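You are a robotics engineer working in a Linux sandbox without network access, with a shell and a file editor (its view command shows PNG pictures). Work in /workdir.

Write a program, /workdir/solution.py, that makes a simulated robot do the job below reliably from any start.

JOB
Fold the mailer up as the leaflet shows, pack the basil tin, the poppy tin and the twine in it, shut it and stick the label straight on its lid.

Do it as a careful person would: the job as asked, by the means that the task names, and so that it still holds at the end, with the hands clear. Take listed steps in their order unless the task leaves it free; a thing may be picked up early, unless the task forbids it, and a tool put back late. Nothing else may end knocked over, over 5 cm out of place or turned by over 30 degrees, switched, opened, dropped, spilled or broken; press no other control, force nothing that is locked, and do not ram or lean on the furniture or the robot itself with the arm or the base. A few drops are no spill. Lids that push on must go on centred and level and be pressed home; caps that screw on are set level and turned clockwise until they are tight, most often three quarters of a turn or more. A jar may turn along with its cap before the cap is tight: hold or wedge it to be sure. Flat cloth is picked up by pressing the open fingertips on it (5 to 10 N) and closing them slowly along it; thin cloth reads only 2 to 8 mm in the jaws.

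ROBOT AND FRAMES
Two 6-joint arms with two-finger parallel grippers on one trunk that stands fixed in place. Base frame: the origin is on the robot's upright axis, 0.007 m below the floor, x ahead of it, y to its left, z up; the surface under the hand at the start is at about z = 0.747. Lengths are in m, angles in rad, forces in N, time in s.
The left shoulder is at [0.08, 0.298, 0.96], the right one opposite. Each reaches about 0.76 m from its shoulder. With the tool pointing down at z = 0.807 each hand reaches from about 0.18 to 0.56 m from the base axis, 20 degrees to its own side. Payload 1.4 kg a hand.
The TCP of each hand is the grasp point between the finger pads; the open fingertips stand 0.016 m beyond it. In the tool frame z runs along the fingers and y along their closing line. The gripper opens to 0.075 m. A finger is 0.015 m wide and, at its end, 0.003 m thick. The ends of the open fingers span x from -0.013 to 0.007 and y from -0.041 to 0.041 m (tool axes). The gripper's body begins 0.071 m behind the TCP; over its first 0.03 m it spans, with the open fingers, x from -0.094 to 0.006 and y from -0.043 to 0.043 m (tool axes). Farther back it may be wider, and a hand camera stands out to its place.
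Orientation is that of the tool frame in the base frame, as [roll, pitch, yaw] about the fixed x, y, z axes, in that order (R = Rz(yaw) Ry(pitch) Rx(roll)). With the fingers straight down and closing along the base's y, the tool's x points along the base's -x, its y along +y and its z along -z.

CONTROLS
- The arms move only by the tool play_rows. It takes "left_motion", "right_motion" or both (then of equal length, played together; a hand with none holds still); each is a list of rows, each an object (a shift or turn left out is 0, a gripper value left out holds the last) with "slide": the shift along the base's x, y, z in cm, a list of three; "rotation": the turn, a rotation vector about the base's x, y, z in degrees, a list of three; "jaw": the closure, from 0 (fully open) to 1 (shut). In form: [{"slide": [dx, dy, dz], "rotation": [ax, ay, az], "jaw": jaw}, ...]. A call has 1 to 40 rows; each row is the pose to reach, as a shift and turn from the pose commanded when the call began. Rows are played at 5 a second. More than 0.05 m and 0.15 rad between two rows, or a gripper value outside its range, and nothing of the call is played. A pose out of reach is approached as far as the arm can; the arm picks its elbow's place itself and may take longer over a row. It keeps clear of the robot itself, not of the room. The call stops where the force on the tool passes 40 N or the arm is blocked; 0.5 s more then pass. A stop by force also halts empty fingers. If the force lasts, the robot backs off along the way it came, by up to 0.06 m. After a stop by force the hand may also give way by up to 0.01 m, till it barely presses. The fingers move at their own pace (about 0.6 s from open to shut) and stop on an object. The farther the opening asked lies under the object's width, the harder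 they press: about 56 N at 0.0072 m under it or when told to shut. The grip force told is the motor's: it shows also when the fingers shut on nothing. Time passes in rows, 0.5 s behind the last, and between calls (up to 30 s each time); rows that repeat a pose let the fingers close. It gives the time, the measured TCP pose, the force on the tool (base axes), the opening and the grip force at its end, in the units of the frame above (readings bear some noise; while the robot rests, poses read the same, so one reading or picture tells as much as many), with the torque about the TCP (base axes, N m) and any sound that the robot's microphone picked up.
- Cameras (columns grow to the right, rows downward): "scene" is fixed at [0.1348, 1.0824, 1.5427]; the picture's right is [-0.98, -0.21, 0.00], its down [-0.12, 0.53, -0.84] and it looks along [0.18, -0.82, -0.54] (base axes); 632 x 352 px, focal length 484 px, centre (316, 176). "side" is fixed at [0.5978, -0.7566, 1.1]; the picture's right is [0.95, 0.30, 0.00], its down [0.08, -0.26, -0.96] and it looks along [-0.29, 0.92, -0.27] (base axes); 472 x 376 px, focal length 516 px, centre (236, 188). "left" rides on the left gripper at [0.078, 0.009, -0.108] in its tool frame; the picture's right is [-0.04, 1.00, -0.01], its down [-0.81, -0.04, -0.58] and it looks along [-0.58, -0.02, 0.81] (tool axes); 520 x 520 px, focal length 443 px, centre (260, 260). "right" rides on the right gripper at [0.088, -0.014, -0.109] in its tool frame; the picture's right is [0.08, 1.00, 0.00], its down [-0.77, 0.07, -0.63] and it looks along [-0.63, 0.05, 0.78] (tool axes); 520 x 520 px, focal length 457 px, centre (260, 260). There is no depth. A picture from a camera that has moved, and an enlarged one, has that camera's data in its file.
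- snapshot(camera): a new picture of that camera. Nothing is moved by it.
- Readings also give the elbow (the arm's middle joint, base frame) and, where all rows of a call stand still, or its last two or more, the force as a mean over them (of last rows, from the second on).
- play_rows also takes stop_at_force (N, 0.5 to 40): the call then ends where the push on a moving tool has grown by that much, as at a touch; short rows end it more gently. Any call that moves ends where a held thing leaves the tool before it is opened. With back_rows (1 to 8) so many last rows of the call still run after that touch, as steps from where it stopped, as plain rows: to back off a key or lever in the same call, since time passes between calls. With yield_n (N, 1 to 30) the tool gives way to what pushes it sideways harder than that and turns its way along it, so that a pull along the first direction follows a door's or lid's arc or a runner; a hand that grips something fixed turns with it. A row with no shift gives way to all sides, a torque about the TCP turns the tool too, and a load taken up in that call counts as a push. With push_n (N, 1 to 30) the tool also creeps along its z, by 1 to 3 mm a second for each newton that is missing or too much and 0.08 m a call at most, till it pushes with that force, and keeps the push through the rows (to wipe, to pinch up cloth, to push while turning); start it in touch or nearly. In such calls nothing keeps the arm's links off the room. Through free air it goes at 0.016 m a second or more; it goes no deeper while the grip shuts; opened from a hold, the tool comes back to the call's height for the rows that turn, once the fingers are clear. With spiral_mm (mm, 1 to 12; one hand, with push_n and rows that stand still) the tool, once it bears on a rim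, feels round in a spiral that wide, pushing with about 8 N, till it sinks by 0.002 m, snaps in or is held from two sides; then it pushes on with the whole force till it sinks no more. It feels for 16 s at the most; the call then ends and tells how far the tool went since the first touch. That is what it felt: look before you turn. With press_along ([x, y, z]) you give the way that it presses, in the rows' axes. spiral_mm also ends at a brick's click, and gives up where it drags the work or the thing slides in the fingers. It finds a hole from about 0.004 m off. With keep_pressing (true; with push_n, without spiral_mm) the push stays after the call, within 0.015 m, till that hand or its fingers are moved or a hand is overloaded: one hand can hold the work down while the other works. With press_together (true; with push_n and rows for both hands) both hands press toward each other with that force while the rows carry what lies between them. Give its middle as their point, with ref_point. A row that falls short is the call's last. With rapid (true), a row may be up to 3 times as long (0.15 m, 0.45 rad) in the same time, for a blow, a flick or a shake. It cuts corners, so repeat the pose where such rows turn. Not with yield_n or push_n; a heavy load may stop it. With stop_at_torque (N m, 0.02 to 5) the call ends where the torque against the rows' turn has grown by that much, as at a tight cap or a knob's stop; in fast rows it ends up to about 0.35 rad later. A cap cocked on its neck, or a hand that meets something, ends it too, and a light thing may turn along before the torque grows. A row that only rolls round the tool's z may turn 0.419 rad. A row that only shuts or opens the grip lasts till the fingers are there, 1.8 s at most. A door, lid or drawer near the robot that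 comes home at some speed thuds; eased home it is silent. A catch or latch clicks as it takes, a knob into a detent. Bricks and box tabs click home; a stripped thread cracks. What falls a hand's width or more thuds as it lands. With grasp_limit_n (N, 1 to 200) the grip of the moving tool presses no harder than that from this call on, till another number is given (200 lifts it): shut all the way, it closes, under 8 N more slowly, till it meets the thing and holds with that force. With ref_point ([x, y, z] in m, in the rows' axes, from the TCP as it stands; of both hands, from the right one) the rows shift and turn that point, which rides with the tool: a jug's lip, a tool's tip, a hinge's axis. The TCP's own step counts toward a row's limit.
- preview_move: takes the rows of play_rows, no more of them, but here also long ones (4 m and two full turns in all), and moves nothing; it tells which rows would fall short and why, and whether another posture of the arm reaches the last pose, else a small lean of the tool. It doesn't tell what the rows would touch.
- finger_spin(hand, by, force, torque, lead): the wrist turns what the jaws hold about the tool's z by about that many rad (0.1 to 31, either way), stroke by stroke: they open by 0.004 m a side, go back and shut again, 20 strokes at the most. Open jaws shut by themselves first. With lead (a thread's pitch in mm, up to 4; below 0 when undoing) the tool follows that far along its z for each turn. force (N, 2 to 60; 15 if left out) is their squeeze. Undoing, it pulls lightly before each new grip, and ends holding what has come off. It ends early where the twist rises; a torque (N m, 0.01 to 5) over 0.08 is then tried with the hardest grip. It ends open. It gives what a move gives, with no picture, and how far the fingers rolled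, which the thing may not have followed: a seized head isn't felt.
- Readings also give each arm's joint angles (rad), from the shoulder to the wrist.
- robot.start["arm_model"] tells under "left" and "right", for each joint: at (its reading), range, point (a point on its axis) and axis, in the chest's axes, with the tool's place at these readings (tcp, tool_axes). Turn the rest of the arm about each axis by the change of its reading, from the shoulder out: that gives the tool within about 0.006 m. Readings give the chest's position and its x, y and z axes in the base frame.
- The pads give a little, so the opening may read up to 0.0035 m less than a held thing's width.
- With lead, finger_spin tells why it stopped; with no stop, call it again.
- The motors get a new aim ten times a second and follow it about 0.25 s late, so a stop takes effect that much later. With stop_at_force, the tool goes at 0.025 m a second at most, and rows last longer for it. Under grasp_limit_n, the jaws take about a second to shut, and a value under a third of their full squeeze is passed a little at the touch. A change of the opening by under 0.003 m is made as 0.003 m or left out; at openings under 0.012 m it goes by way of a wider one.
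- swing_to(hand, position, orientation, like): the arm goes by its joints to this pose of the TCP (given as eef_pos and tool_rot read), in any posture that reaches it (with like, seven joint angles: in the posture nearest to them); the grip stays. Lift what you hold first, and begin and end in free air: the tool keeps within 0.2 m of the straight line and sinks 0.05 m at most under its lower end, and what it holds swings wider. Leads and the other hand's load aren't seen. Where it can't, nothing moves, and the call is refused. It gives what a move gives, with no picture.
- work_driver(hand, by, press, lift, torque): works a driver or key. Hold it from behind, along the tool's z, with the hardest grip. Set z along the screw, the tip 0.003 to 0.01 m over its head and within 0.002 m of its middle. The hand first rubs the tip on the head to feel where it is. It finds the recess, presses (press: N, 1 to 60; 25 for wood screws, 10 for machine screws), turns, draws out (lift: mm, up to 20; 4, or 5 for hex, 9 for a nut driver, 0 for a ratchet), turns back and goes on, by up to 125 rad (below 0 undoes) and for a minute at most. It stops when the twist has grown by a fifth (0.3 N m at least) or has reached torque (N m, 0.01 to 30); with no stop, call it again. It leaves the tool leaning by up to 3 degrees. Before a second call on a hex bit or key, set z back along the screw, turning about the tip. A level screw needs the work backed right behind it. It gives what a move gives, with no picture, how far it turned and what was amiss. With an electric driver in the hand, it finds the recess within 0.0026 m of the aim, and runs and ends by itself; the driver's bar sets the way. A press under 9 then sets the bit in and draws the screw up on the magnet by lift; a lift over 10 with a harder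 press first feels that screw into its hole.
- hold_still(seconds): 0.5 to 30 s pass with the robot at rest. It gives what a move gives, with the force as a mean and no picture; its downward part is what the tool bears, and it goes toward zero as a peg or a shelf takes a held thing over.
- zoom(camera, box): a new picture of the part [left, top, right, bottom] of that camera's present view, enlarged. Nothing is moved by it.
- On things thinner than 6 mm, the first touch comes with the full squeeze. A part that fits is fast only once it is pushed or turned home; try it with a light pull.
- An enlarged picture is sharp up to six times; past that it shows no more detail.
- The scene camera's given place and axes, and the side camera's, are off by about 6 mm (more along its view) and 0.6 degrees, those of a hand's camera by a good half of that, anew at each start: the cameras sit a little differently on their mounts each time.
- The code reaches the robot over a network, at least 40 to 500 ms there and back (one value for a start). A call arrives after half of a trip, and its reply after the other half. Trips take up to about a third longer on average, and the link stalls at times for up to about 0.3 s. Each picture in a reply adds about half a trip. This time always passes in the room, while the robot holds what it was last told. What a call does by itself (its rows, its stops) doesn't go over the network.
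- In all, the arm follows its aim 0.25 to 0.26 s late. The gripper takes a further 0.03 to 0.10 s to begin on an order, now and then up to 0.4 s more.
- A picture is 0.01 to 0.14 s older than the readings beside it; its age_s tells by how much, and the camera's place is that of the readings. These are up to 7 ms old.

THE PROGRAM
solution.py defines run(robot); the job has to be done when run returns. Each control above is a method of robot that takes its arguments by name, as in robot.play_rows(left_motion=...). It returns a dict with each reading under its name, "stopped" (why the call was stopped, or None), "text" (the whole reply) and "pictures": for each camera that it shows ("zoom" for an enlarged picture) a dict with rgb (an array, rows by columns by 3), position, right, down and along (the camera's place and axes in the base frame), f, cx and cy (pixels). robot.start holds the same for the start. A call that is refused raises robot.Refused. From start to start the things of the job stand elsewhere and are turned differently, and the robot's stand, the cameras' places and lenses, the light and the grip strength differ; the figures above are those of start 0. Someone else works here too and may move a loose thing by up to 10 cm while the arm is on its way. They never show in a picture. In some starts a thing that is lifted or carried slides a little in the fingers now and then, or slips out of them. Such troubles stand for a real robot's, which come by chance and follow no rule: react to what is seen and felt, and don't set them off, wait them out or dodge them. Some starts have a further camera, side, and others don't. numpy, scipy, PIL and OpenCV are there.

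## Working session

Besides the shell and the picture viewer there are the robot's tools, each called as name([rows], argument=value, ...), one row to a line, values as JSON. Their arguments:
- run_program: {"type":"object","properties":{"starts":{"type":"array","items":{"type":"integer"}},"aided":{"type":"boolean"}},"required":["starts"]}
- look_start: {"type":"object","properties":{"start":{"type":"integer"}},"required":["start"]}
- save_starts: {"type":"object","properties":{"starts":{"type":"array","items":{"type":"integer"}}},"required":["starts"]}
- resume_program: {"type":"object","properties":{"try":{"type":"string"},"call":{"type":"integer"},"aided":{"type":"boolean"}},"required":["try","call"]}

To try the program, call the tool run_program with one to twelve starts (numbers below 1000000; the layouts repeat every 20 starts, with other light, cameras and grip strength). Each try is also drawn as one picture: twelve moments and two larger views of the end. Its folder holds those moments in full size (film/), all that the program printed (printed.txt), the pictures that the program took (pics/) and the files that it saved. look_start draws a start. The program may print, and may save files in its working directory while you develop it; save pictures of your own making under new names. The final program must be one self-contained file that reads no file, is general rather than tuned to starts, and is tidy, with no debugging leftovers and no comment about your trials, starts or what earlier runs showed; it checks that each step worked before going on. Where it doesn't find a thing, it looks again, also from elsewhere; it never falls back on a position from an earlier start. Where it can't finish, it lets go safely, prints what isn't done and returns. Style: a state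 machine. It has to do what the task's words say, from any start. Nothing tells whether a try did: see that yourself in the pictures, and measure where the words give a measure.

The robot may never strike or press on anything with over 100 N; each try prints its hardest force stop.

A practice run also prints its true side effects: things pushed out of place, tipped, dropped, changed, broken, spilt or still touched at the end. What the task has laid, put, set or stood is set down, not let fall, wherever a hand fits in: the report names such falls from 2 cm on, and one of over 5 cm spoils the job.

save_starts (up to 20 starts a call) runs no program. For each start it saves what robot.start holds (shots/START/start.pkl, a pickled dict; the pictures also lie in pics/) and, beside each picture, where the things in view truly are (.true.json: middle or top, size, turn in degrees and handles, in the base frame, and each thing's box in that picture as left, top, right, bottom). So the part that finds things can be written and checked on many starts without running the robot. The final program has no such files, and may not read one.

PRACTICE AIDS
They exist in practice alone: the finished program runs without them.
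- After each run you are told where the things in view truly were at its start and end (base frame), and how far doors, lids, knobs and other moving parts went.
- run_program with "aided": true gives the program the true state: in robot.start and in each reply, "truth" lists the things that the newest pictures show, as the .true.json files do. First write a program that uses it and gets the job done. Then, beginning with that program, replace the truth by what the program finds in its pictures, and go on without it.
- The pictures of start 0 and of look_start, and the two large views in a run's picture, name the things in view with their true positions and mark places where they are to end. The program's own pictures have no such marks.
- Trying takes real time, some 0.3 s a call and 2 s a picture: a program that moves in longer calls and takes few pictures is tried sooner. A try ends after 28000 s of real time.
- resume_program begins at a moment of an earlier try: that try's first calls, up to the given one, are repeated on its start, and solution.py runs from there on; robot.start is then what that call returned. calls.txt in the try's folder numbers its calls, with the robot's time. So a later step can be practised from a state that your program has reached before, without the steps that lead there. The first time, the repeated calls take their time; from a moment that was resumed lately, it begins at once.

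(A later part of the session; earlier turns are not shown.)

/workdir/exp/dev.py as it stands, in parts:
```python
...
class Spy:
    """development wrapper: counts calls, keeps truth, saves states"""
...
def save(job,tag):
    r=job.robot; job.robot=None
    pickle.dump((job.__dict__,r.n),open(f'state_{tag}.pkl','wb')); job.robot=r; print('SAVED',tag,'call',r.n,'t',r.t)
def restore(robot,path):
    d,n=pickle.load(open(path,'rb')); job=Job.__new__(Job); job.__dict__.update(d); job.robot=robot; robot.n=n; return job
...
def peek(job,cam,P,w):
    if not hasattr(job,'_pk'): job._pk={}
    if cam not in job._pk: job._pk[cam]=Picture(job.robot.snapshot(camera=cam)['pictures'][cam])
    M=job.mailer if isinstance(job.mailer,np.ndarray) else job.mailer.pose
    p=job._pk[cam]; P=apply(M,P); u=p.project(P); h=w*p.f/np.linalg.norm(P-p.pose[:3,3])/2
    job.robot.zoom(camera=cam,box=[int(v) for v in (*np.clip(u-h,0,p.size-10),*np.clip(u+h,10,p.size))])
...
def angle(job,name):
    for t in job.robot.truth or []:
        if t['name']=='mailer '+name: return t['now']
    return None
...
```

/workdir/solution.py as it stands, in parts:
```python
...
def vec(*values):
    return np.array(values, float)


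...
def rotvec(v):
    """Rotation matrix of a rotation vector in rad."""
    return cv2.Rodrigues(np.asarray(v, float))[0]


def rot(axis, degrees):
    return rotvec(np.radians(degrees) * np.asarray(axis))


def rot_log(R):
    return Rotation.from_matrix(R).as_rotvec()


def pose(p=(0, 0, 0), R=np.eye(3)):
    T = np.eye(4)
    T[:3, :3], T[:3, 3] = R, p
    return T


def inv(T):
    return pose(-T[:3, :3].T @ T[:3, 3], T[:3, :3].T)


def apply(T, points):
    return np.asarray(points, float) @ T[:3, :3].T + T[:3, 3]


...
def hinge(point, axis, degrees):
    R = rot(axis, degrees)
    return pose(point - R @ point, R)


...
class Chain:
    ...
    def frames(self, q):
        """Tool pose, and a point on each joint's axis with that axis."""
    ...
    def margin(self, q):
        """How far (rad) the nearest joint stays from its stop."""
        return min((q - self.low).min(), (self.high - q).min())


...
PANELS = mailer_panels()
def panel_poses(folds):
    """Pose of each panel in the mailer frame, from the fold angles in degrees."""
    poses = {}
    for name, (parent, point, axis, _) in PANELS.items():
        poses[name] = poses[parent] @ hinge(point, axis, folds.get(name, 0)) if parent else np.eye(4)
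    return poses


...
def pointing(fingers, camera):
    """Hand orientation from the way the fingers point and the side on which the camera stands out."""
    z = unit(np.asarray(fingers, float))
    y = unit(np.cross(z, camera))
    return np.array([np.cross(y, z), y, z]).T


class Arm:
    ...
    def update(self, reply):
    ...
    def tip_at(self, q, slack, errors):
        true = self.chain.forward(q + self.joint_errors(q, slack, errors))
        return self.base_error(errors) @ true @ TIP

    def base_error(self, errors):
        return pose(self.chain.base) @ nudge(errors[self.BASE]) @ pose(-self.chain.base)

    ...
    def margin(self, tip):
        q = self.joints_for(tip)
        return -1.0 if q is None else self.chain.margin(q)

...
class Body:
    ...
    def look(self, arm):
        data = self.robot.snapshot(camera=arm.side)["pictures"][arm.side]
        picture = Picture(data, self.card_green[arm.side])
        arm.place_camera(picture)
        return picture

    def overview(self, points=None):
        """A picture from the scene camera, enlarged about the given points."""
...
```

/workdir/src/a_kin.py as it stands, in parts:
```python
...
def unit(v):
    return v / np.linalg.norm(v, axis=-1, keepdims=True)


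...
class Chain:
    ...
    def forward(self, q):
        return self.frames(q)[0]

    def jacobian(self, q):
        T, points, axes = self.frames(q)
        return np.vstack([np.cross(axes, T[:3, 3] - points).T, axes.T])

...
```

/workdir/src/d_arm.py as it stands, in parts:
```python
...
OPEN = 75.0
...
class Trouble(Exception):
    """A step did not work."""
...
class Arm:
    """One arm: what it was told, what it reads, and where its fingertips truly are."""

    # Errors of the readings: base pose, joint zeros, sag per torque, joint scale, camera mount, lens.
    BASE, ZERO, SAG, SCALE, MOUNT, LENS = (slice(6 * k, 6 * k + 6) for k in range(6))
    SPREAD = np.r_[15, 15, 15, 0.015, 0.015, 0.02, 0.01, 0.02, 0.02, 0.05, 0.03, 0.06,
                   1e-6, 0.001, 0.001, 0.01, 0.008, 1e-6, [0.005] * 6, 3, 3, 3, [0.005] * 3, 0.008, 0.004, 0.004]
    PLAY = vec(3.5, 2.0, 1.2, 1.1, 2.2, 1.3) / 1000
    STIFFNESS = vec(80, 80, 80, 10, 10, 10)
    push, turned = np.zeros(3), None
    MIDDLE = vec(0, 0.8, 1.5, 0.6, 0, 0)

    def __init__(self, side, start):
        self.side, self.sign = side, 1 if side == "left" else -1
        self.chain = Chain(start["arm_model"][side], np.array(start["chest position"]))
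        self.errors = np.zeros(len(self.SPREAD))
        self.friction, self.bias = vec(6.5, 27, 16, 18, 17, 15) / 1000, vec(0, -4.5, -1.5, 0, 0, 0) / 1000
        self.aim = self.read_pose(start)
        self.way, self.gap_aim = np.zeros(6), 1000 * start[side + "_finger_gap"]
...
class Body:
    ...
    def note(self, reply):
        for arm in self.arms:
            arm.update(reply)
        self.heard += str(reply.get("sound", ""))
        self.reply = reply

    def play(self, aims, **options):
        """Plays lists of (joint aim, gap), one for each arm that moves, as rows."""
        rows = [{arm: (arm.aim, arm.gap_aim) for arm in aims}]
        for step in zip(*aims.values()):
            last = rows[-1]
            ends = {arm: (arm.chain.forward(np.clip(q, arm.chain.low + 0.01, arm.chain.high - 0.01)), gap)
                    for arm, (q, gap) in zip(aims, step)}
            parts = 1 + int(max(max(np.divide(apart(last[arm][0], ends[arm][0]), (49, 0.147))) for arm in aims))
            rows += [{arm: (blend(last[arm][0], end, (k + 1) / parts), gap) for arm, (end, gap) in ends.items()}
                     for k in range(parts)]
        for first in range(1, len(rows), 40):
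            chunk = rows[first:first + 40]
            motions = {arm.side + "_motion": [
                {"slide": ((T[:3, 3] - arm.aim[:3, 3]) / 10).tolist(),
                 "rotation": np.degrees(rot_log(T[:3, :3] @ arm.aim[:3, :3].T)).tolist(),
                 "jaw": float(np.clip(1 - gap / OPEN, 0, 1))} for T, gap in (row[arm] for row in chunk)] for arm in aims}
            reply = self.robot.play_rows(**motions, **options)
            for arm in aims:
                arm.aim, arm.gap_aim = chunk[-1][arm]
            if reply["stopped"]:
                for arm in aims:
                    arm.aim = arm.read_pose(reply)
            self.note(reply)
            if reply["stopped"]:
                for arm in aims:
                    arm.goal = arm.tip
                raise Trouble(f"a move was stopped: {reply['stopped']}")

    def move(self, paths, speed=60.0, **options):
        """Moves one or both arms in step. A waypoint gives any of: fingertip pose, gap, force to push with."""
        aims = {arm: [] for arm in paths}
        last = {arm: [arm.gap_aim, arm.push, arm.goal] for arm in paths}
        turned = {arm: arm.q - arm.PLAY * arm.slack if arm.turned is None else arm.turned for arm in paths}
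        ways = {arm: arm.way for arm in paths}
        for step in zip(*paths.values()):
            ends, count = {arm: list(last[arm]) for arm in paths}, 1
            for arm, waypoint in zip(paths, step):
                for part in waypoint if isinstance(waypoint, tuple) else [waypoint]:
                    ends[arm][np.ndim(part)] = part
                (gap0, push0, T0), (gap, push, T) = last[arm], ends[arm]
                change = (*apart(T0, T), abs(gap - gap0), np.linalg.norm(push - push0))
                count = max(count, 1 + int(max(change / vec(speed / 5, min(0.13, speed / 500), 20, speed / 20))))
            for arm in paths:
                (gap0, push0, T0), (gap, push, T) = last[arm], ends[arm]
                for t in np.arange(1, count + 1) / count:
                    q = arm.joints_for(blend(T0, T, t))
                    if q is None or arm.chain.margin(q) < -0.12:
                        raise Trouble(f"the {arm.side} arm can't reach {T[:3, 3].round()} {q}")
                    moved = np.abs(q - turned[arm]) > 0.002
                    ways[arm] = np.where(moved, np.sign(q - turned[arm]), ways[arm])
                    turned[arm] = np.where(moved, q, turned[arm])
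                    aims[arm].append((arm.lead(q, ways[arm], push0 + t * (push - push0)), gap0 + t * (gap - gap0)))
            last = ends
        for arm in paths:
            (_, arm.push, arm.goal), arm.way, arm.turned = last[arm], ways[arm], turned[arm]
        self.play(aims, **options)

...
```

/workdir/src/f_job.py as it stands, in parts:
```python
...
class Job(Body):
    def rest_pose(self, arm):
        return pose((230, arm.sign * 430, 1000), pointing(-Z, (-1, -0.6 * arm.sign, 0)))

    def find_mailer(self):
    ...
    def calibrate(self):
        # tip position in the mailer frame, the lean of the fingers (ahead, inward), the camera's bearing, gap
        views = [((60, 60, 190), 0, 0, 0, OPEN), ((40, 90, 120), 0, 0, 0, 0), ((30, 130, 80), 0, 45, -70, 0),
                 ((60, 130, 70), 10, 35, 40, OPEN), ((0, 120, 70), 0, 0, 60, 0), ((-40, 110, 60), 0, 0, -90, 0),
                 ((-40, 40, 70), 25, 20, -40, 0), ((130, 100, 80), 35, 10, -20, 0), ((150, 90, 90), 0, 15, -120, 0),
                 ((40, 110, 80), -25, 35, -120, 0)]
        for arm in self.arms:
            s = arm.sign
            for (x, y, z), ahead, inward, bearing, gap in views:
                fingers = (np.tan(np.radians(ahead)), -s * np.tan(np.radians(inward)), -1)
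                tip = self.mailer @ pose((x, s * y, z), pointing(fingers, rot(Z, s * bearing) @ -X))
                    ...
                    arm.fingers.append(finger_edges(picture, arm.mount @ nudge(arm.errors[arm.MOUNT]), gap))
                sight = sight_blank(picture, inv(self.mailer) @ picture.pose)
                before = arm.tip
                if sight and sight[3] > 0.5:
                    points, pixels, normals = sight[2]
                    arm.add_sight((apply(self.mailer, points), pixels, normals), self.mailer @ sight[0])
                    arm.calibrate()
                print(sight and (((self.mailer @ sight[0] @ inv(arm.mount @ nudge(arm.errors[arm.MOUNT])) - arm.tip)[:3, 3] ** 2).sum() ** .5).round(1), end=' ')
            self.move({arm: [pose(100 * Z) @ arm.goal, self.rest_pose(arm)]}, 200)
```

```bash
cd /workdir && cat > src/e_site.py <<'E'
# ------------------------------------------------------------ hand placing

def hand_shape(gap):
    """Balls (x, y, z, radius) that outline a hand, in the frame of its fingertips."""
    balls = []
    for back in (0, 8, 15, 22, 32, 42, 50, 57, 69):
        reach = np.interp(back, (0, 22, 42, 57), (7, 29, 55, 94))
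        thick = np.interp(back, (0, 27, 69), (1.6, 6.5, 23.7))
        balls += [(x, s * (gap / 2 + y), -back, 0) for x in np.linspace(6.5, -reach, 2 + back // 12)
                  for y in (0, thick) for s in (1, -1)]
    balls += [(x, y, -92, 12) for x in np.linspace(-82, -6, 5) for y in np.linspace(-31, 31, 4)]
    balls += [(-44, 0, z, 33) for z in (-125, -150)] + [(-44, 0, -182, 42)]
    return np.array(balls + [(x, 0, -124, 8) for x in (10, 30, 50)] + [(85, 0, -124, 25)])


class Site:
    """Hand poses about a frame, written for the left hand and mirrored for the right one."""

    def __init__(self, frame, arm):
        self.frame, self.mirror = frame, vec(1, arm.sign, 1)

    def __call__(self, point, attitude, gap=0.0, finger=None):
        """Waypoint with the fingertips' middle at the point, or the tip of the finger that lies toward `finger`."""
        R = pointing(*(self.mirror * way for way in attitude))
        aside = 0 if finger is None else np.sign(R[:, 1] @ (self.mirror * finger)) * gap / 2
        return self.frame @ pose(self.mirror * point - aside * R[:, 1], R), gap

    def force(self, *newtons):
        return (self.frame[:3, :3] @ (self.mirror * newtons),)


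def lean(ahead, inward, camera):
    """Attitude of fingers that point down, leaning by so many degrees ahead and toward the other arm."""
    return vec(np.tan(np.radians(ahead)), -np.tan(np.radians(inward)), -1), camera


def swung(panel, degrees, point):
    """Where a point of the flat blank gets to when its panel alone is folded."""
    return apply(hinge(*PANELS[panel][1:3], degrees), point)


E
cat >> exp/dev.py <<'E'
TN={'front wall':'front','back wall':'back','lid':'lid','tuck flap':'flap'}
for _s in('left','right'): TN.update({_s+' front ear':_s+' front ear',_s+' back ear':_s+' back ear',_s+' outer wall':_s+' outer',_s+' wall top':_s+' top',_s+' inner wall':_s+' inner',_s+' lid wing':_s+' wing'})
CEN={'floor':(0,0,0),'front':(-81.3,0,0),'back':(81.7,0,0),'lid':(161.5,0,0)}
for _n,_s in(('left',1),('right',-1)):
    for _k,_v in{'front ear':(-80.2,123.5),'back ear':(80.1,123.5),'inner':(0,192.2),'outer':(0,131),'top':(0,161.9),'wing':(162.2,112.1)}.items(): CEN[f'{_n} {_k}']=(_v[0],_s*_v[1],0)
def true_state(T):
    folds={TN[t['name'][7:]]:t['now'] for t in T if t['name'][7:] in TN}; C={TN[t['name'][7:]]:t['centre'] for t in T if t['name'][7:] in TN}
    m=[t for t in T if t['name']=='mailer']
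    if not m: return None,folds
    C['floor']=m[0]['centre']; P=panel_poses(folds)
    def known(n): return n=='floor' or (n in folds and known(PANELS[n][0]))
    N=[n for n in C if known(n) and n in CEN]
    A=np.array([apply(P[n],CEN[n]) for n in N]); B=1000*np.array([C[n] for n in N]); yaw=np.radians(m[0]['yaw']+90)
    if len(N)>2:
        a=(A-A.mean(0))[:,:2]@[1,1j]; b=(B-B.mean(0))[:,:2]@[1,1j]; yaw=np.clip(np.angle((b*a.conj()).sum()),yaw-.009,yaw+.009)
    R=rotvec(yaw*Z); return pose(B.mean(0)-R@A.mean(0),R),folds
def tie(job):
    job.overview(); job.tie=job.mailer@inv(true_state(job.robot.truth)[0]); job.folds={}
def see(job,tag,cam='scene',P=(0,0,50),w=420):
    if cam in('left','right'): job.look(getattr(job,cam))
    else: peek(job,cam,P,w)
    M,f=true_state(job.robot.truth); old=job.mailer
    if M is not None: job.mailer=job.tie@M
    d=inv(old)@job.mailer; ch={k:v for k,v in f.items() if abs(v-job.folds.get(k,0))>1}; job.folds.update(ch)
    tilt=[t['tilt'] for t in job.robot.truth if t['name']=='mailer']
    print(tag,'[%d]'%job.robot.n,'d',d[:3,3].round(),'%.1f'%np.degrees(rot_log(d[:3,:3])[2]),'tilt%s'%tilt if tilt!=[0] else '',' '.join(''.join(w[0] for w in k.split()).upper()+('l' if k=='flap' else '')+'=%.0f'%v for k,v in ch.items()),'|',*[f"{a.side[0]}{(inv(job.mailer)@a.tip)[:3,3].round().astype(int)}F{(job.mailer[:3,:3].T@a.force).round().astype(int)}" for a in job.arms if (inv(job.mailer)@a.tip)[2,3]<215])
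def balls(arm,q,gap):
    T,P,_=arm.chain.frames(q); E=arm.base_error(arm.errors); h=hand_shape(gap)
    fore=apply(E,np.linspace(P[3],P[2],7))
    return np.r_[apply(arm.tip_at(q,0,arm.errors),h[:,:3]),fore],np.r_[h[:,3],42,[36]*6]
class Dry:
    """kinematic stand-in for the robot"""
    def __init__(s,job): s.job=job; s.n=0; s.t=0; s.truth=None
    def play(s,aims,**k):
        job=s.job; worst=dict(joint=9,hands=999,slab=999,table=999)
        for step in zip(*aims.values()):
            for arm,(q,gap) in zip(aims,step):
                arm.q=q; arm.gap_aim=arm.gap=gap; arm.slack=0*q; worst['joint']=min(worst['joint'],arm.chain.margin(q))
            (a,ra),(b,rb)=[balls(arm,arm.q,arm.gap) for arm in job.arms]
            worst['hands']=min(worst['hands'],(np.linalg.norm(a[:,None]-b,axis=2)-ra[:,None]-rb).min())
            p,r=np.r_[a,b],np.r_[ra,rb]
            worst['slab']=min(worst['slab'],(np.maximum(p[:,0]-160,p[:,2]-845)-r).min()); worst['table']=min(worst['table'],(p[:,2]-r)[r>0].min()-job.mailer[2,3])
            s.t+=.2
        s.t+=.7; s.n+=1; print('   move',s.n,'t%.0f'%s.t,[a.side[0] for a in aims],{k:round(float(v),2 if k=='joint' else 0) for k,v in worst.items() if v<dict(joint=.15,hands=30,slab=15,table=12)[k]})
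def dry(job):
    global see,save
    job.robot=Dry(job); job.play=job.robot.play
    for a in job.arms: a.lead=lambda q,w,p:q
    see=lambda job,tag,*a,**k: print(tag); save=lambda *a:None
    return job
E
cat > dry <<'E'
#!/bin/bash
# dry eN [x y yaw]: kinematic check of an experiment
cd /workdir; ./mk $1; python3 - <<P
import sys; sys.argv=['x']
exec(open('solution.py').read())
class N: pass
job=dry(restore(N(),STATE)); job.folds=getattr(job,'folds',{}); DRY=True
if "$2": job.mailer=pose((${2:-0},${3:-0},job.mailer[2,3]),rot(Z,${4:-0}))
steps(job)
P
E
chmod +x dry
cat >> exp/dev.py <<'E'
DRY=False
def run(robot):
    job=restore(Spy(robot),STATE)
    if not hasattr(job,'tie'): tie(job)
    steps(job)
E
cat > exp/e7.py <<'E'
STATE='/workdir/runs/007_start14/state_cal.pkl'
def sites(job): return [Site(job.mailer@pose(1.7*Z),a) for a in job.arms]
def steps(job):
    L,R=job.arms; l,r=sites(job); mv=job.move
    hold=lean(0,30,Y); ear='left back ear'
    pry=lambda p,t: l(p,lean(0,t,-X),30,Y)
    mv({R:[r((5,50,120),hold,75),r((5,50,20),hold,75)],L:[pry((76,158,120),12),pry((76,158,20),12)]},150)
    mv({R:[r((5,50,1.5),hold,75),-18*Z],L:[pry((76,157,-1.5),12),-2*Z]},30)
    mv({L:[pry((76,151.3,-1.5),12)+l.force(0,-5,-2)],R:[r.force(0,-3,-18)]},20)
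    mv({L:[pry(swung(ear,a,(76,151.3,-1)),12-0.8*a)+l.force(*rot(X,a)@(-5*Y)) for a in (12,24,36)]},25); see(job,'pried')
    mv({L:[0*Z,pry(swung(ear,36,(76,165,-1)),-10)],R:[-18*Z]*2},40); see(job,'off')
    hook=lean(0,50,-X)
    mv({L:[l((92,165,15),hook)]},120); mv({L:[l((92,155,1),hook),l((92,110,0),hook),l((92,103,-0.5),hook)+l.force(0,-2,-1)]},30); see(job,'hooked')
    for A in ((15,30),(45,60,70)):
        mv({L:[l(swung('back',a,(92,102,0))+7*np.sin(np.radians(a))*X,hook)+l.force(0,-2,0) for a in A]},30); see(job,A)
    mv({L:[l(swung('back',40,(95,110,-8)),hook)+(0*Z,),l((105,130,8),hook),l((105,170,8),hook)]},50); see(job,'off'); l,r=sites(job)
    low=(vec(1.2,-0.8,-1),vec(0.55,0.83,0))
    mv({R:[0*Z,r((0,50,25),hold,75),r((-25,-20,25),low),r((-25,-85,12),low)]},100); mv({R:[r((-25,-85,2),low),-15*Z]},30)
    mv({L:[l((103,130,2),hook),l((103,88,2),hook)]},40); see(job,'under')
    for A in ((40,60,80),(100,120,135)):
        mv({L:[l(swung('back',a,(96,88,-8)),hook) for a in A],R:[r.force(3,0,-15)]*3},40); see(job,A)
    mv({R:[0*Z,r((-35,-75,12),low),r((-60,170,15),low)]},100); see(job,'holder off')
    mv({L:[l(swung('back',a,(96,88,-5)),hook) for a in (150,165)]},40); see(job,165)
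    mv({L:[l(swung('back',a,(96,88,-8)),hook) for a in (140,110,80,60)]+[l((95,180,40),hook)]},60); see(job,'free'); save(job,'back')
E
./dry e7
```

```text
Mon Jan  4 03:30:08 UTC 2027
   move 1 t5 ['r', 'l'] {'joint': 0.06}
   move 2 t9 ['r', 'l'] {}
   move 3 t11 ['l', 'r'] {}
   move 4 t14 ['l'] {}
pried
   move 5 t16 ['l', 'r'] {}
off
   move 6 t18 ['l'] {}
   move 7 t22 ['l'] {}
hooked
   move 8 t23 ['l'] {}
(15, 30)
   move 9 t25 ['l'] {}
(45, 60, 70)
   move 10 t28 ['l'] {}
off
   move 11 t32 ['r'] {'slab': -2.0}
   move 12 t36 ['r'] {'slab': -2.0}
   move 13 t39 ['l'] {'slab': -2.0}
under
   move 14 t41 ['l', 'r'] {'slab': -2.0}
(40, 60, 80)
   move 15 t43 ['l', 'r'] {'slab': -2.0}
(100, 120, 135)
   move 16 t47 ['r'] {'joint': 0.08, 'slab': -10.0}
holder off
   move 17 t49 ['l'] {'slab': 2.0}
165
   move 18 t53 ['l'] {'slab': 2.0}
free
```

```bash
cd /workdir && sed -i 's/low=(vec(1.2,-0.8,-1),vec(0.55,0.83,0))/low=(vec(0.95,-0.9,-1),vec(0.6,0.8,0))/; s/r((-60,170,15),low)/r((-30,170,15),low)/' exp/e7.py && ./dry e7 | grep -v '{}'
```

```text
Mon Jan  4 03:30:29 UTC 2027
   move 1 t5 ['r', 'l'] {'joint': 0.06}
pried
off
hooked
(15, 30)
(45, 60, 70)
off
under
(40, 60, 80)
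(100, 120, 135)
   move 16 t47 ['r'] {'slab': 8.0}
holder off
165
free
```

resume_program(try="007_start14", call=40, aided=true)

```text
start 14: the program ran to its end; ended at 126 s after 32 calls; force stops 0; side effects: none; picture: runs/019_start14/film.png
truly, at the start (base frame, m): mailer middle [0.384, 0.048, 0.733], turned -81.0 degrees; basil tin middle [0.427, 0.345, 0.74], turned -116.0 degrees; mailer inside top [0.388, 0.049, 0.734], turned -81.0 degrees; poppy tin middle [0.471, 0.236, 0.74], turned 139.0 degrees; twine middle [0.628, 0.292, 0.741], turned 84.0 degrees; label middle [0.534, -0.232, 0.806], turned -71.0 degrees; mailer right front ear middle [0.324, -0.086, 0.733], turned to -0.0 degrees (shut 90.0, open 0.0); mailer left inner wall middle [0.354, 0.238, 0.733], turned to 0.0 degrees (shut 90.0, open 0.0); mailer left wall top middle [0.358, 0.208, 0.733], turned to 0.0 degrees (shut 90.0, open 0.0); mailer left outer wall middle [0.363, 0.177, 0.733], turned to -0.0 degrees (shut 90.0, open 0.0); mailer right outer wall middle [0.404, -0.081, 0.733], turned to -0.0 degrees (shut 90.0, open 0.0); mailer left front ear middle [0.285, 0.158, 0.733], turned to -0.0 degrees (shut 90.0, open 0.0); mailer front wall middle [0.303, 0.035, 0.733], turned to 0.0 degrees (shut 90.0, open 0.0); mailer right wall top middle [0.409, -0.112, 0.733], turned to 0.0 degrees (shut 90.0, open 0.0); mailer right inner wall middle [0.413, -0.142, 0.733], turned to 0.0 degrees (shut 90.0, open 0.0); mailer left back ear middle [0.444, 0.183, 0.733], turned to 0.0 degrees (shut 90.0, open 0.0)
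truly, at the end (base frame, m): mailer middle [0.384, 0.049, 0.733], turned -82.0 degrees; basil tin middle [0.427, 0.345, 0.74], turned -116.0 degrees; mailer inside top [0.388, 0.05, 0.734], turned -82.0 degrees; poppy tin middle [0.514, 0.156, 0.743], turned 156.0 degrees; twine middle [0.628, 0.292, 0.741], turned 84.0 degrees; label middle [0.534, -0.232, 0.806], turned -71.0 degrees; mailer right outer wall middle [0.403, -0.08, 0.733], turned to 0.0 degrees (shut 90.0, open 0.0); mailer right wall top middle [0.408, -0.111, 0.733], turned to -0.0 degrees (shut 90.0, open 0.0); mailer left back ear middle [0.446, 0.183, 0.736], turned to 8.0 degrees (shut 90.0, open 0.0); mailer right inner wall middle [0.412, -0.141, 0.733], turned to -0.0 degrees (shut 90.0, open 0.0); mailer right front ear middle [0.323, -0.084, 0.733], turned to 0.0 degrees (shut 90.0, open 0.0); mailer left inner wall middle [0.356, 0.24, 0.733], turned to -0.0 degrees (shut 90.0, open 0.0); mailer left wall top middle [0.361, 0.21, 0.733], turned to -0.0 degrees (shut 90.0, open 0.0); mailer right back ear middle [0.481, -0.061, 0.733], turned to 0.0 degrees (shut 90.0, open 0.0); mailer left lid wing middle [0.528, 0.184, 0.733], turned to 0.0 degrees (shut 90.0, open 0.0); mailer left outer wall middle [0.365, 0.179, 0.733], turned to 0.0 degrees (shut 90.0, open 0.0)
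truly, parts that move: mailer right front ear turns from 90 (shut) to 0 (open) degrees: -0 at the start, -0 to -0 on the way, 0 at the end; mailer left inner wall turns from 90 (shut) to 0 (open) degrees: 0 at the start, 0 to 0 on the way, -0 at the end; mailer left wall top turns from 90 (shut) to 0 (open) degrees: 0 at the start, 0 to 0 on the way, -0 at the end; mailer left outer wall turns from 90 (shut) to 0 (open) degrees: -0 at the start, -0 to -0 on the way, 0 at the end; mailer right outer wall turns from 90 (shut) to 0 (open) degrees: -0 at the start, -0 to -0 on the way, 0 at the end; mailer left front ear turns from 90 (shut) to 0 (open) degrees: -0 at the start, -0 to -0 on the way, 0 at the end; mailer front wall turns from 90 (shut) to 0 (open) degrees: 0 at the start, 0 to 0 on the way, 0 at the end; mailer right wall top turns from 90 (shut) to 0 (open) degrees: 0 at the start, 0 to 0 on the way, -0 at the end
pried [47] d [0. 0. 0.] -0.1  LBE=30 | l[ 74 128  21]F[-5  7  2] r[  2 -50   5]F[-5 -5 26]
off [49] d [ 0. -0. -0.] -0.0  LBE=10 | l[ 80 141  40]F[ 3 -2  0] r[  2 -51   5]F[-5 -2 27]
hooked [52] d [0. 0. 0.] 0.0   | l[93 99 13]F[2 2 2] r[  3 -51   5]F[-4 -2 24]
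(15, 30) [54] d [0. 0. 0.] 0.0   | l[90 96 25]F[ 3  1 -1] r[  2 -51   5]F[-4 -3 26]
(45, 60, 70) [56] d [0. 0. 0.] 0.0   | l[71 97 41]F[ 3  1 -2] r[  3 -51   5]F[-4 -2 26]
off [58] d [ 0.  0. -0.] -0.0   | l[104 169  11]F[-3 -2  2] r[  2 -51   5]F[-4 -3 25]
  [60] ["right hand out of reach, approached as far as the arm can: row 7 (row 7: the arm would meet the robot's body; short by 0.003 m and 0.017 rad)"]
under [62] d [-1. -0. -0.] -0.3  LBE=8 | l[102  89   5]F[ 3  0 -2] r[-23  83   3]F[-1 -3  8]
(40, 60, 80) [64] d [0. 0. 0.] 0.0   | l[70 91 41]F[ 4  1 -1] r[-19  84   3]F[-3 -3  8]
(100, 120, 135) [66] d [ 0. -0.  0.] 0.0   | l[28 90 36]F[ 3  1 -1] r[-19  84   3]F[-3 -2  7]
holder off [68] d [1. 1. 0.] -0.3   | l[28 89 37]F[ 3  1 -2] r[   2 -128   59]F[ 1  1 -3]
165 [70] d [0. 0. 0.] 0.0   | l[13 89 19]F[1 1 2] r[   1 -125   59]F[ 1  1 -3]
free [72] d [ 0. -0.  0.] 0.0   | l[ 95 181  41]F[-4 -1  1] r[   1 -125   59]F[ 0  1 -4]
SAVED back call 72 t 126.0
```

```bash
cd /workdir && ./last 4 400
```

```text
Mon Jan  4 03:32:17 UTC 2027
runs/019_start14
```

View /workdir/v/a.png

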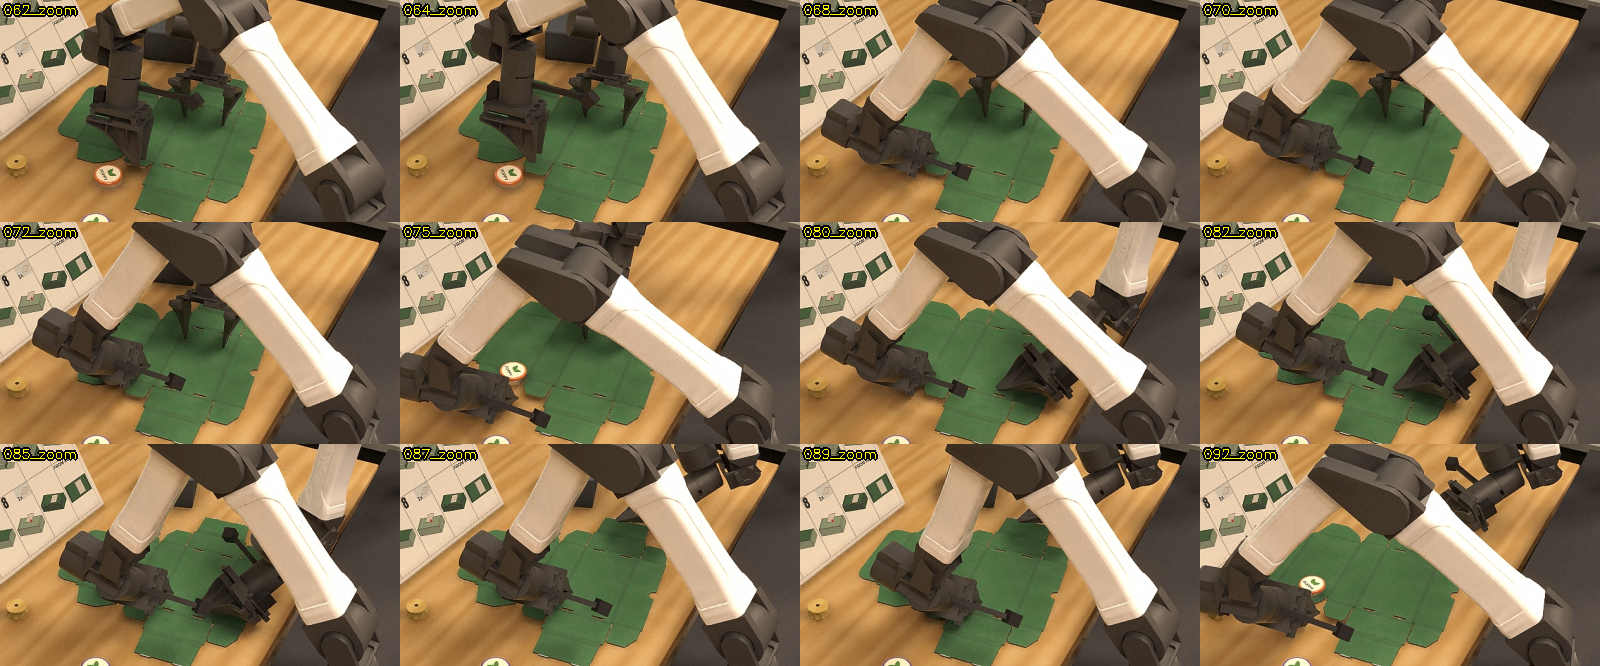

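```bash
cd /workdir && grep -E "^ *(59|60|67)\b" runs/019_start14/calls.txt | cut -c1-600; ls runs/019_start14; python3 - <<'E'
exec(open('solution.py').read())
class N: pass
job=restore(N(),'runs/019_start14/state_back.pkl'); R=job.right
np.set_printoptions(precision=2)
print(R.q,R.lag,R.aim[:3,3],R.read[:3,3]); print(job.reply['text'])
E
```

```text
59 107.0 s play_rows
60 109.1 s play_rows
67 120.5 s play_rows
calls.txt
film
film.png
pics
printed.txt
solution.py
state_back.pkl
[ 0.49  0.69  2.68 -1.24 -0.39 -1.57] [-0.1  -0.03  0.08  0.19 -0.03 -0.18] [ 372.55 -141.48  747.56] [401.7 -91.8 782. ]
time: 126.0
left_eef_pos: [0.4471, 0.2538, 0.7822]
left_tool_rot: [-2.271, 0.084, -3.002]
left_ft_force: [-4.1, -1.5, 1.4]
left_ft_torque: [0.07, 0.02, 0.05]
left_finger_gap: 0.0
left_grip_force: 41.3
left_joint angles: [-0.206, 0.866, 0.0, 1.656, 0.614, 0.696, -0.105]
left_elbow: [0.276, 0.3451, 1.131]
right_eef_pos: [0.4017, -0.0918, 0.782]
right_tool_rot: [-2.093, 0.202, -0.744]
right_ft_force: [-0.1, 0.7, -3.5]
right_ft_torque: [0.01, 0.08, -0.06]
right_finger_gap: 0.0
right_grip_force: 40.6
right_joint angles: [0.49, 0.691, 0.0, 2.676, -1.239, 1.18, -1.571]
right_elbow: [0.2259, -0.2109, 1.1639]
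left joints allow a turn about the tool's z of: [1.92, -2.269]
chest position: [-0.0, 0.0001, 0.96]
chest axes: [[1.0, 0.0, 0.0], [0.0, 1.0, 0.0], [0.0, 0.0, 1.0]]
```

```bash
cd /workdir && python3 - <<'E'
s=open('src/d_arm.py').read()
a=s.index('            if reply["stopped"]:\n                for arm in aims:\n                    arm.aim = arm.read_pose'); b=s.index("    def move(self, paths")
s=s[:a]+'''            self.note(reply)
            if reply["stopped"] or "out of reach" in reply["text"]:
                for arm in aims:
                    self.find_aim(arm)
                raise Trouble(f"a move ended early: {reply['stopped'] or 'out of reach'}")

    def find_aim(self, arm):
        """After a call that ended early: works out the pose now commanded, from the torque that the motors give."""
        reply = self.robot.hold_still(seconds=1.5)
        arm.update(reply)
        wrench = np.r_[arm.force / 1000, reply[arm.side + "_ft_torque"]]
        arm.aim = arm.chain.forward(arm.q + arm.bias - arm.chain.jacobian(arm.q).T @ wrench / arm.STIFFNESS)
        arm.update(reply)
        arm.goal, arm.push, arm.turned = arm.tip, np.zeros(3), None

'''+s[b:]
open('src/d_arm.py','w').write(s)
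s=open('src/f_job.py').read()
s=s.replace("[pose(100 * Z) @ arm.goal, self.rest_pose(arm)]","[self.rest_pose(arm)]").replace("((60, 60, 190), 0, 0, 0, OPEN)","((30, 80, 170), 10, 0, 0, OPEN)")
open('src/f_job.py','w').write(s)
E
cat > exp/e8.py <<'E'
def run(robot):
    job=Job(Spy(robot)); job.find_mailer(); tie(job); L,R=job.arms; mv=job.move
    goal=pose((350,0,job.mailer[2,3])); r=Site(job.mailer,R); hold=lean(0,15,Y)
    mv({R:[r((20,0,120),hold,75),r((20,0,30),hold,75)]},200); mv({R:[r((20,0,0),hold,75),-6*Z]},40); see(job,'press')
    mv({R:[Site(goal,R)((20,0,0),hold,75)]},40); see(job,'dragged')
    mv({R:[0*Z,Site(goal,R)((20,0,40),hold,75)]},60); mv({R:[job.rest_pose(R)]},200)
    a=R.aim; job.find_aim(R); print('aim',(R.aim-a)[:3,3]); R.aim=a
    job.find_mailer(); print(job.mailer); job.calibrate(); tie(job); save(job,'cal')
E
./mk e8
```

```text
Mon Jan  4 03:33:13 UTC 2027
```

run_program(starts=[11], aided=true)

```text
start 11: the program ran to its end; ended at 126 s after 58 calls; force stops 0; side effects: none; picture: runs/020_start11/film.png
truly, at the start (base frame, m): mailer middle [0.361, -0.058, 0.743], turned -74.0 degrees; basil tin middle [0.692, 0.145, 0.751], turned -6.0 degrees; mailer inside top [0.365, -0.057, 0.744], turned -74.0 degrees; poppy tin middle [0.63, 0.215, 0.751], turned 133.0 degrees; twine middle [0.678, 0.315, 0.751], turned 63.0 degrees; label middle [0.569, -0.436, 0.816], turned -69.0 degrees; mailer right outer wall middle [0.398, -0.184, 0.743], turned to -0.0 degrees (shut 90.0, open 0.0); mailer right front ear middle [0.319, -0.2, 0.743], turned to -0.0 degrees (shut 90.0, open 0.0); mailer right wall top middle [0.406, -0.214, 0.743], turned to 0.0 degrees (shut 90.0, open 0.0); mailer right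 inner wall middle [0.415, -0.243, 0.743], turned to 0.0 degrees (shut 90.0, open 0.0); mailer front wall middle [0.283, -0.081, 0.743], turned to -0.0 degrees (shut 90.0, open 0.0); mailer right back ear middle [0.472, -0.154, 0.743], turned to 0.0 degrees (shut 90.0, open 0.0); mailer back wall middle [0.439, -0.035, 0.743], turned to -0.0 degrees (shut 90.0, open 0.0); mailer right lid wing middle [0.548, -0.12, 0.743], turned to 0.0 degrees (shut 90.0, open 0.0); mailer lid middle [0.516, -0.013, 0.743], turned to -0.0 degrees (shut 90.0, open 0.0); mailer left front ear middle [0.249, 0.037, 0.743], turned to -0.0 degrees (shut 90.0, open 0.0)
truly, at the end (base frame, m): mailer middle [0.348, -0.016, 0.743], turned -77.0 degrees; basil tin middle [0.692, 0.145, 0.751], turned -6.0 degrees; mailer inside top [0.352, -0.016, 0.744], turned -77.0 degrees; poppy tin middle [0.63, 0.215, 0.751], turned 133.0 degrees; twine middle [0.678, 0.315, 0.751], turned 63.0 degrees; label middle [0.569, -0.436, 0.816], turned -69.0 degrees; mailer right front ear middle [0.299, -0.155, 0.743], turned to 0.0 degrees (shut 90.0, open 0.0); mailer right inner wall middle [0.393, -0.203, 0.743], turned to 0.0 degrees (shut 90.0, open 0.0); mailer left inner wall middle [0.303, 0.17, 0.743], turned to -0.0 degrees (shut 90.0, open 0.0); mailer right wall top middle [0.386, -0.174, 0.743], turned to 0.0 degrees (shut 90.0, open 0.0); mailer left wall top middle [0.31, 0.141, 0.743], turned to -0.0 degrees (shut 90.0, open 0.0); mailer right outer wall middle [0.379, -0.144, 0.743], turned to 0.0 degrees (shut 90.0, open 0.0); mailer left outer wall middle [0.318, 0.111, 0.743], turned to 0.0 degrees (shut 90.0, open 0.0); mailer left front ear middle [0.241, 0.085, 0.743], turned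 to 0.0 degrees (shut 90.0, open 0.0); mailer left back ear middle [0.397, 0.122, 0.743], turned to 0.0 degrees (shut 90.0, open 0.0)
truly, parts that move: mailer right outer wall turns from 90 (shut) to 0 (open) degrees: -0 at the start, -0 to -0 on the way, 0 at the end; mailer right front ear turns from 90 (shut) to 0 (open) degrees: -0 at the start, -0 to -0 on the way, 0 at the end; mailer right wall top turns from 90 (shut) to 0 (open) degrees: 0 at the start, 0 to 0 on the way, 0 at the end; mailer right inner wall turns from 90 (shut) to 0 (open) degrees: 0 at the start, 0 to 0 on the way, 0 at the end; mailer front wall turns from 90 (shut) to 0 (open) degrees: -0 at the start, -0 to -0 on the way, 0 at the end; mailer right back ear turns from 90 (shut) to 0 (open) degrees: 0 at the start, 0 to 0 on the way, 0 at the end; mailer back wall turns from 90 (shut) to 0 (open) degrees: -0 at the start, -0 to -0 on the way, 0 at the end; mailer right lid wing turns from 90 (shut) to 0 (open) degrees: 0 at the start, 0 to 0 on the way, 0 at the end
scene 0.4802062511444092 0.7862796833773087 298 [ -7.1 -24.9   2.8   0.   -0.    0.3   0.    0.    0.   -0. ] 0.22361365476215456
press [9] d [-0.  0.  0.] 0.1   | r[18 -1  2]F[ 1 -1 10]
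dragged [11] d [-1. 36.  0.] -2.4   | r[18 -5  2]F[-2 -7 10]
aim [ 16.9 -13.6  -0.6]
scene 0.4678879380226135 0.8850931677018633 285 [ 2.7  1.1  1.4  0.   0.   0.1  0.1  0.   0.  -0. ] 0.25143176040200943
[[  1.   -0.2   0.  357.4]
 [  0.2   1.    0.  -23.3]
 [  0.    0.    1.  743.4]
 [  0.    0.    0.    1. ]]
1.8 1.1 0.5 1.8 2.6 1.2 0.8 2.6 1.4 0.9 0.8 0.5 0.6 2.5 2.9 0.6 1.4 1.3 1.3 skip SAVED cal call 58 t 125.4
```

```bash
cd /workdir && python3 - <<'E'
s=open('src/d_arm.py').read()
a=s.index('    def find_aim'); b=s.index("    def move(self, paths")
s=s[:a]+'''    def regain(self, arm):
        """After a call that ended early the commanded pose is unknown; a swing to a given pose settles it."""
        if arm.lost:
            self.note(self.robot.swing_to(hand=arm.side, position=(arm.aim[:3, 3] / 1000).tolist(),
                                          orientation=Rotation.from_matrix(arm.aim[:3, :3]).as_euler("xyz").tolist()))
            arm.lost = False

'''+s[b:]
s=s.replace("                    self.find_aim(arm)\n","                    arm.aim, arm.goal, arm.push, arm.turned, arm.lost = arm.read, arm.tip, np.zeros(3), None, True\n")
s=s.replace("push, turned = np.zeros(3), None\n","push, turned, lost = np.zeros(3), None, False\n",1)
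open('src/d_arm.py','w').write(s)
E
cat > exp/e8.py <<'E'
def run(robot):
    job=Job(Spy(robot)); job.find_mailer(); tie(job); L,R=job.arms; mv=job.move
    goal=pose((350,0,job.mailer[2,3])); hold=lean(0,15,vec(-1,1,0))
    at=lambda M,a,z: Site(M,a)((10,125,z),hold)
    mv({a:[at(job.mailer,a,120),at(job.mailer,a,25)] for a in job.arms},200); mv({a:[at(job.mailer,a,0),-3*Z] for a in job.arms},40); see(job,'press')
    mv({a:[at(goal,a,0)+(2.5*unit((at(goal,a,0)[0]-a.goal)[:3,3])-3*Z,)] for a in job.arms},40); see(job,'dragged')
    mv({a:[0*Z,at(goal,a,40)] for a in job.arms},60); mv({a:[job.rest_pose(a)] for a in job.arms},200)
    print(R.lag*1000); R.lost=True; job.regain(R); print(R.lag*1000)
    job.find_mailer(); print(job.mailer); job.calibrate(); tie(job); save(job,'cal')
E
./mk e8
```

```text
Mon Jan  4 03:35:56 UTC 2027
```

run_program(starts=[11], aided=true)

```text
start 11: the program ran to its end; ended at 128 s after 60 calls; force stops 0; side effects: none; picture: runs/021_start11/film.png
truly, at the start (base frame, m): mailer middle [0.361, -0.058, 0.743], turned -74.0 degrees; basil tin middle [0.692, 0.145, 0.751], turned -6.0 degrees; mailer inside top [0.365, -0.057, 0.744], turned -74.0 degrees; poppy tin middle [0.63, 0.215, 0.751], turned 133.0 degrees; twine middle [0.678, 0.315, 0.751], turned 63.0 degrees; label middle [0.569, -0.436, 0.816], turned -69.0 degrees; mailer right outer wall middle [0.398, -0.184, 0.743], turned to -0.0 degrees (shut 90.0, open 0.0); mailer right front ear middle [0.319, -0.2, 0.743], turned to -0.0 degrees (shut 90.0, open 0.0); mailer right wall top middle [0.406, -0.214, 0.743], turned to 0.0 degrees (shut 90.0, open 0.0); mailer right inner wall middle [0.415, -0.243, 0.743], turned to 0.0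 degrees (shut 90.0, open 0.0); mailer front wall middle [0.283, -0.081, 0.743], turned to -0.0 degrees (shut 90.0, open 0.0); mailer right back ear middle [0.472, -0.154, 0.743], turned to 0.0 degrees (shut 90.0, open 0.0); mailer back wall middle [0.439, -0.035, 0.743], turned to -0.0 degrees (shut 90.0, open 0.0); mailer right lid wing middle [0.548, -0.12, 0.743], turned to 0.0 degrees (shut 90.0, open 0.0); mailer lid middle [0.516, -0.013, 0.743], turned to -0.0 degrees (shut 90.0, open 0.0); mailer left front ear middle [0.249, 0.037, 0.743], turned to -0.0 degrees (shut 90.0, open 0.0)
truly, at the end (base frame, m): mailer middle [0.343, -0.002, 0.743], turned -87.0 degrees; basil tin middle [0.692, 0.145, 0.751], turned -6.0 degrees; mailer inside top [0.347, -0.001, 0.744], turned -87.0 degrees; poppy tin middle [0.63, 0.215, 0.751], turned 133.0 degrees; twine middle [0.678, 0.315, 0.751], turned 63.0 degrees; label middle [0.569, -0.436, 0.816], turned -69.0 degrees; mailer right inner wall middle [0.354, -0.193, 0.743], turned to -0.0 degrees (shut 90.0, open 0.0); mailer left inner wall middle [0.331, 0.19, 0.743], turned to 0.0 degrees (shut 90.0, open 0.0); mailer right wall top middle [0.353, -0.163, 0.743], turned to 0.1 degrees (shut 90.0, open 0.0); mailer right front ear middle [0.27, -0.13, 0.743], turned to 0.0 degrees (shut 90.0, open 0.0); mailer left wall top middle [0.333, 0.16, 0.743], turned to 0.0 degrees (shut 90.0, open 0.0); mailer right outer wall middle [0.351, -0.132, 0.743], turned to -0.0 degrees (shut 90.0, open 0.0); mailer left front ear middle [0.255, 0.117, 0.743], turned to 0.0 degrees (shut 90.0, open 0.0); mailer left outer wall middle [0.335, 0.129, 0.743], turned to -0.0 degrees (shut 90.0, open 0.0); mailer right back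 ear middle [0.43, -0.12, 0.743], turned to 0.0 degrees (shut 90.0, open 0.0)
truly, parts that move: mailer right outer wall turns from 90 (shut) to 0 (open) degrees: -0 at the start, -0 to -0 on the way, -0 at the end; mailer right front ear turns from 90 (shut) to 0 (open) degrees: -0 at the start, -0 to -0 on the way, 0 at the end; mailer right wall top turns from 90 (shut) to 0 (open) degrees: 0 at the start, 0 to 0.1 on the way, 0.1 at the end; mailer right inner wall turns from 90 (shut) to 0 (open) degrees: 0 at the start, 0 to 0 on the way, -0 at the end; mailer front wall turns from 90 (shut) to 0 (open) degrees: -0 at the start, -0 to -0 on the way, 0 at the end; mailer right back ear turns from 90 (shut) to 0 (open) degrees: 0 at the start, 0 to 0 on the way, 0 at the end; mailer back wall turns from 90 (shut) to 0 (open) degrees: -0 at the start, -0 to -0 on the way, -0 at the end; mailer right lid wing turns from 90 (shut) to 0 (open) degrees: 0 at the start, 0 to 0 on the way, 0 at the end
scene 0.4801347255706787 0.8126721763085399 295 [ -6.6 -25.3   2.9   0.   -0.    0.3   0.    0.    0.   -0. ] 0.20648744559318075
press [9] d [-0.  0.  0.] 0.0   | l[  8 125   2]F[1 2 5] r[   9 -124    1]F[-1  0  6]
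dragged [11] d [-1. 60. -0.] -12.8   | l[ 14 137   1]F[ 2 -3  0] r[   0 -118    1]F[ 4 -2  3]
[ -7.8  18.8 -29.1  22.6  17.2 -15.2]
[ -7.9  15.  -19.9  14.4  17.  -15.3]
scene 0.4692309498786926 0.8906752411575563 277 [-5.   0.8  1.8  0.  -0.   0.1  0.1  0.   0.  -0. ] 0.22332675378121075
[[  1.   -0.1   0.  349.9]
 [  0.1   1.    0.   -9.5]
 [  0.    0.    1.  743.8]
 [  0.    0.    0.    1. ]]
1.7 0.8 0.8 1.7 2.8 0.8 0.5 2.1 1.7 1.7 1.0 0.3 1.0 2.6 2.5 0.3 2.2 1.5 1.9 6.6 SAVED cal call 60 t 126.8
```

```bash
cd /workdir && cat > exp/e7.py <<'E'
STATE='/workdir/runs/021_start11/state_cal.pkl'
def sites(job): return [Site(job.mailer@pose(1.0*Z),a) for a in job.arms]
def steps(job):
    R,L=job.arms; r,l=sites(job); mv=job.move; S=lambda t: see(job,t,'side',(50,-30,60),380)
    hold=lean(0,30,Y); ear='left back ear'
    pry=lambda p,t: l(p,lean(0,t,-X),30,Y)
    mv({R:[r((-8,40,120),hold,75),r((-8,40,20),hold,75)],L:[pry((76,158,120),12),pry((76,158,20),12)]},150)
    mv({R:[r((-8,40,1.5),hold,75),-16*Z],L:[pry((76,157,-1.5),12),-2*Z]},30)
    mv({L:[pry((76,151.3,-1.5),12)+l.force(0,-5,-2)],R:[r.force(0,-3,-16)]},20)
    mv({L:[pry(swung(ear,a,(76,151.3,-1)),12-0.8*a)+l.force(*rot(X,a)@(-5*Y)) for a in (14,28,42)]},25); S('pried')
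    mv({L:[0*Z,pry(swung(ear,42,(76,165,-1)),-10)],R:[-16*Z]*2},40); S('off')
    hook=lean(0,50,-X)
    mv({L:[l((92,165,15),hook)]},120); mv({L:[l((92,155,1),hook),l((92,110,0),hook),l((92,103,-0.5),hook)+l.force(0,-2,-1)]},30); S('hooked')
    for A in ((15,30),(45,60,75,85)):
        mv({L:[l(swung('back',a,(92,102,0))+7*np.sin(np.radians(a))*X,hook)+l.force(0,-2,0) for a in A]},30); S(A)
    mv({L:[l(swung('back',50,(95,105,-8)),hook)+(0*Z,),l((105,130,8),hook)]},50); S('off'); r,l=sites(job)
    low=lean(15,35,Y)
    mv({R:[0*Z,r((-10,40,25),hold,75),r((-60,-20,25),low),r((-90,-85,12),low)]},100); mv({R:[r((-90,-85,4),low),-15*Z]},30)
    mv({L:[l((103,130,4),hook),l((103,88,4),hook)]},40); S('under')
    for A in ((40,60,80),(100,115,130)):
        mv({L:[l(swung('back',a,(96,88,-8)),hook) for a in A],R:[r.force(3,0,-15)]*3},40); S(A)
    mv({R:[0*Z,r((-95,-75,12),low),r((-90,190,15),low)]},100); S('holder off')
    mv({L:[l(swung('back',a,(96,88,-5)),hook) for a in (150,165)]},40); S(165)
    mv({L:[l(swung('back',a,(96,88,-8)),hook) for a in (140,110,80,60)]+[l((95,180,40),hook)]},60); S('free'); save(job,'back')
E
./dry e7 | grep move | grep -v '{}'
```

```text
   move 1 t5 ['l', 'r'] {'joint': 0.08}
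   move 16 t44 ['l'] {'joint': 0.02}
```

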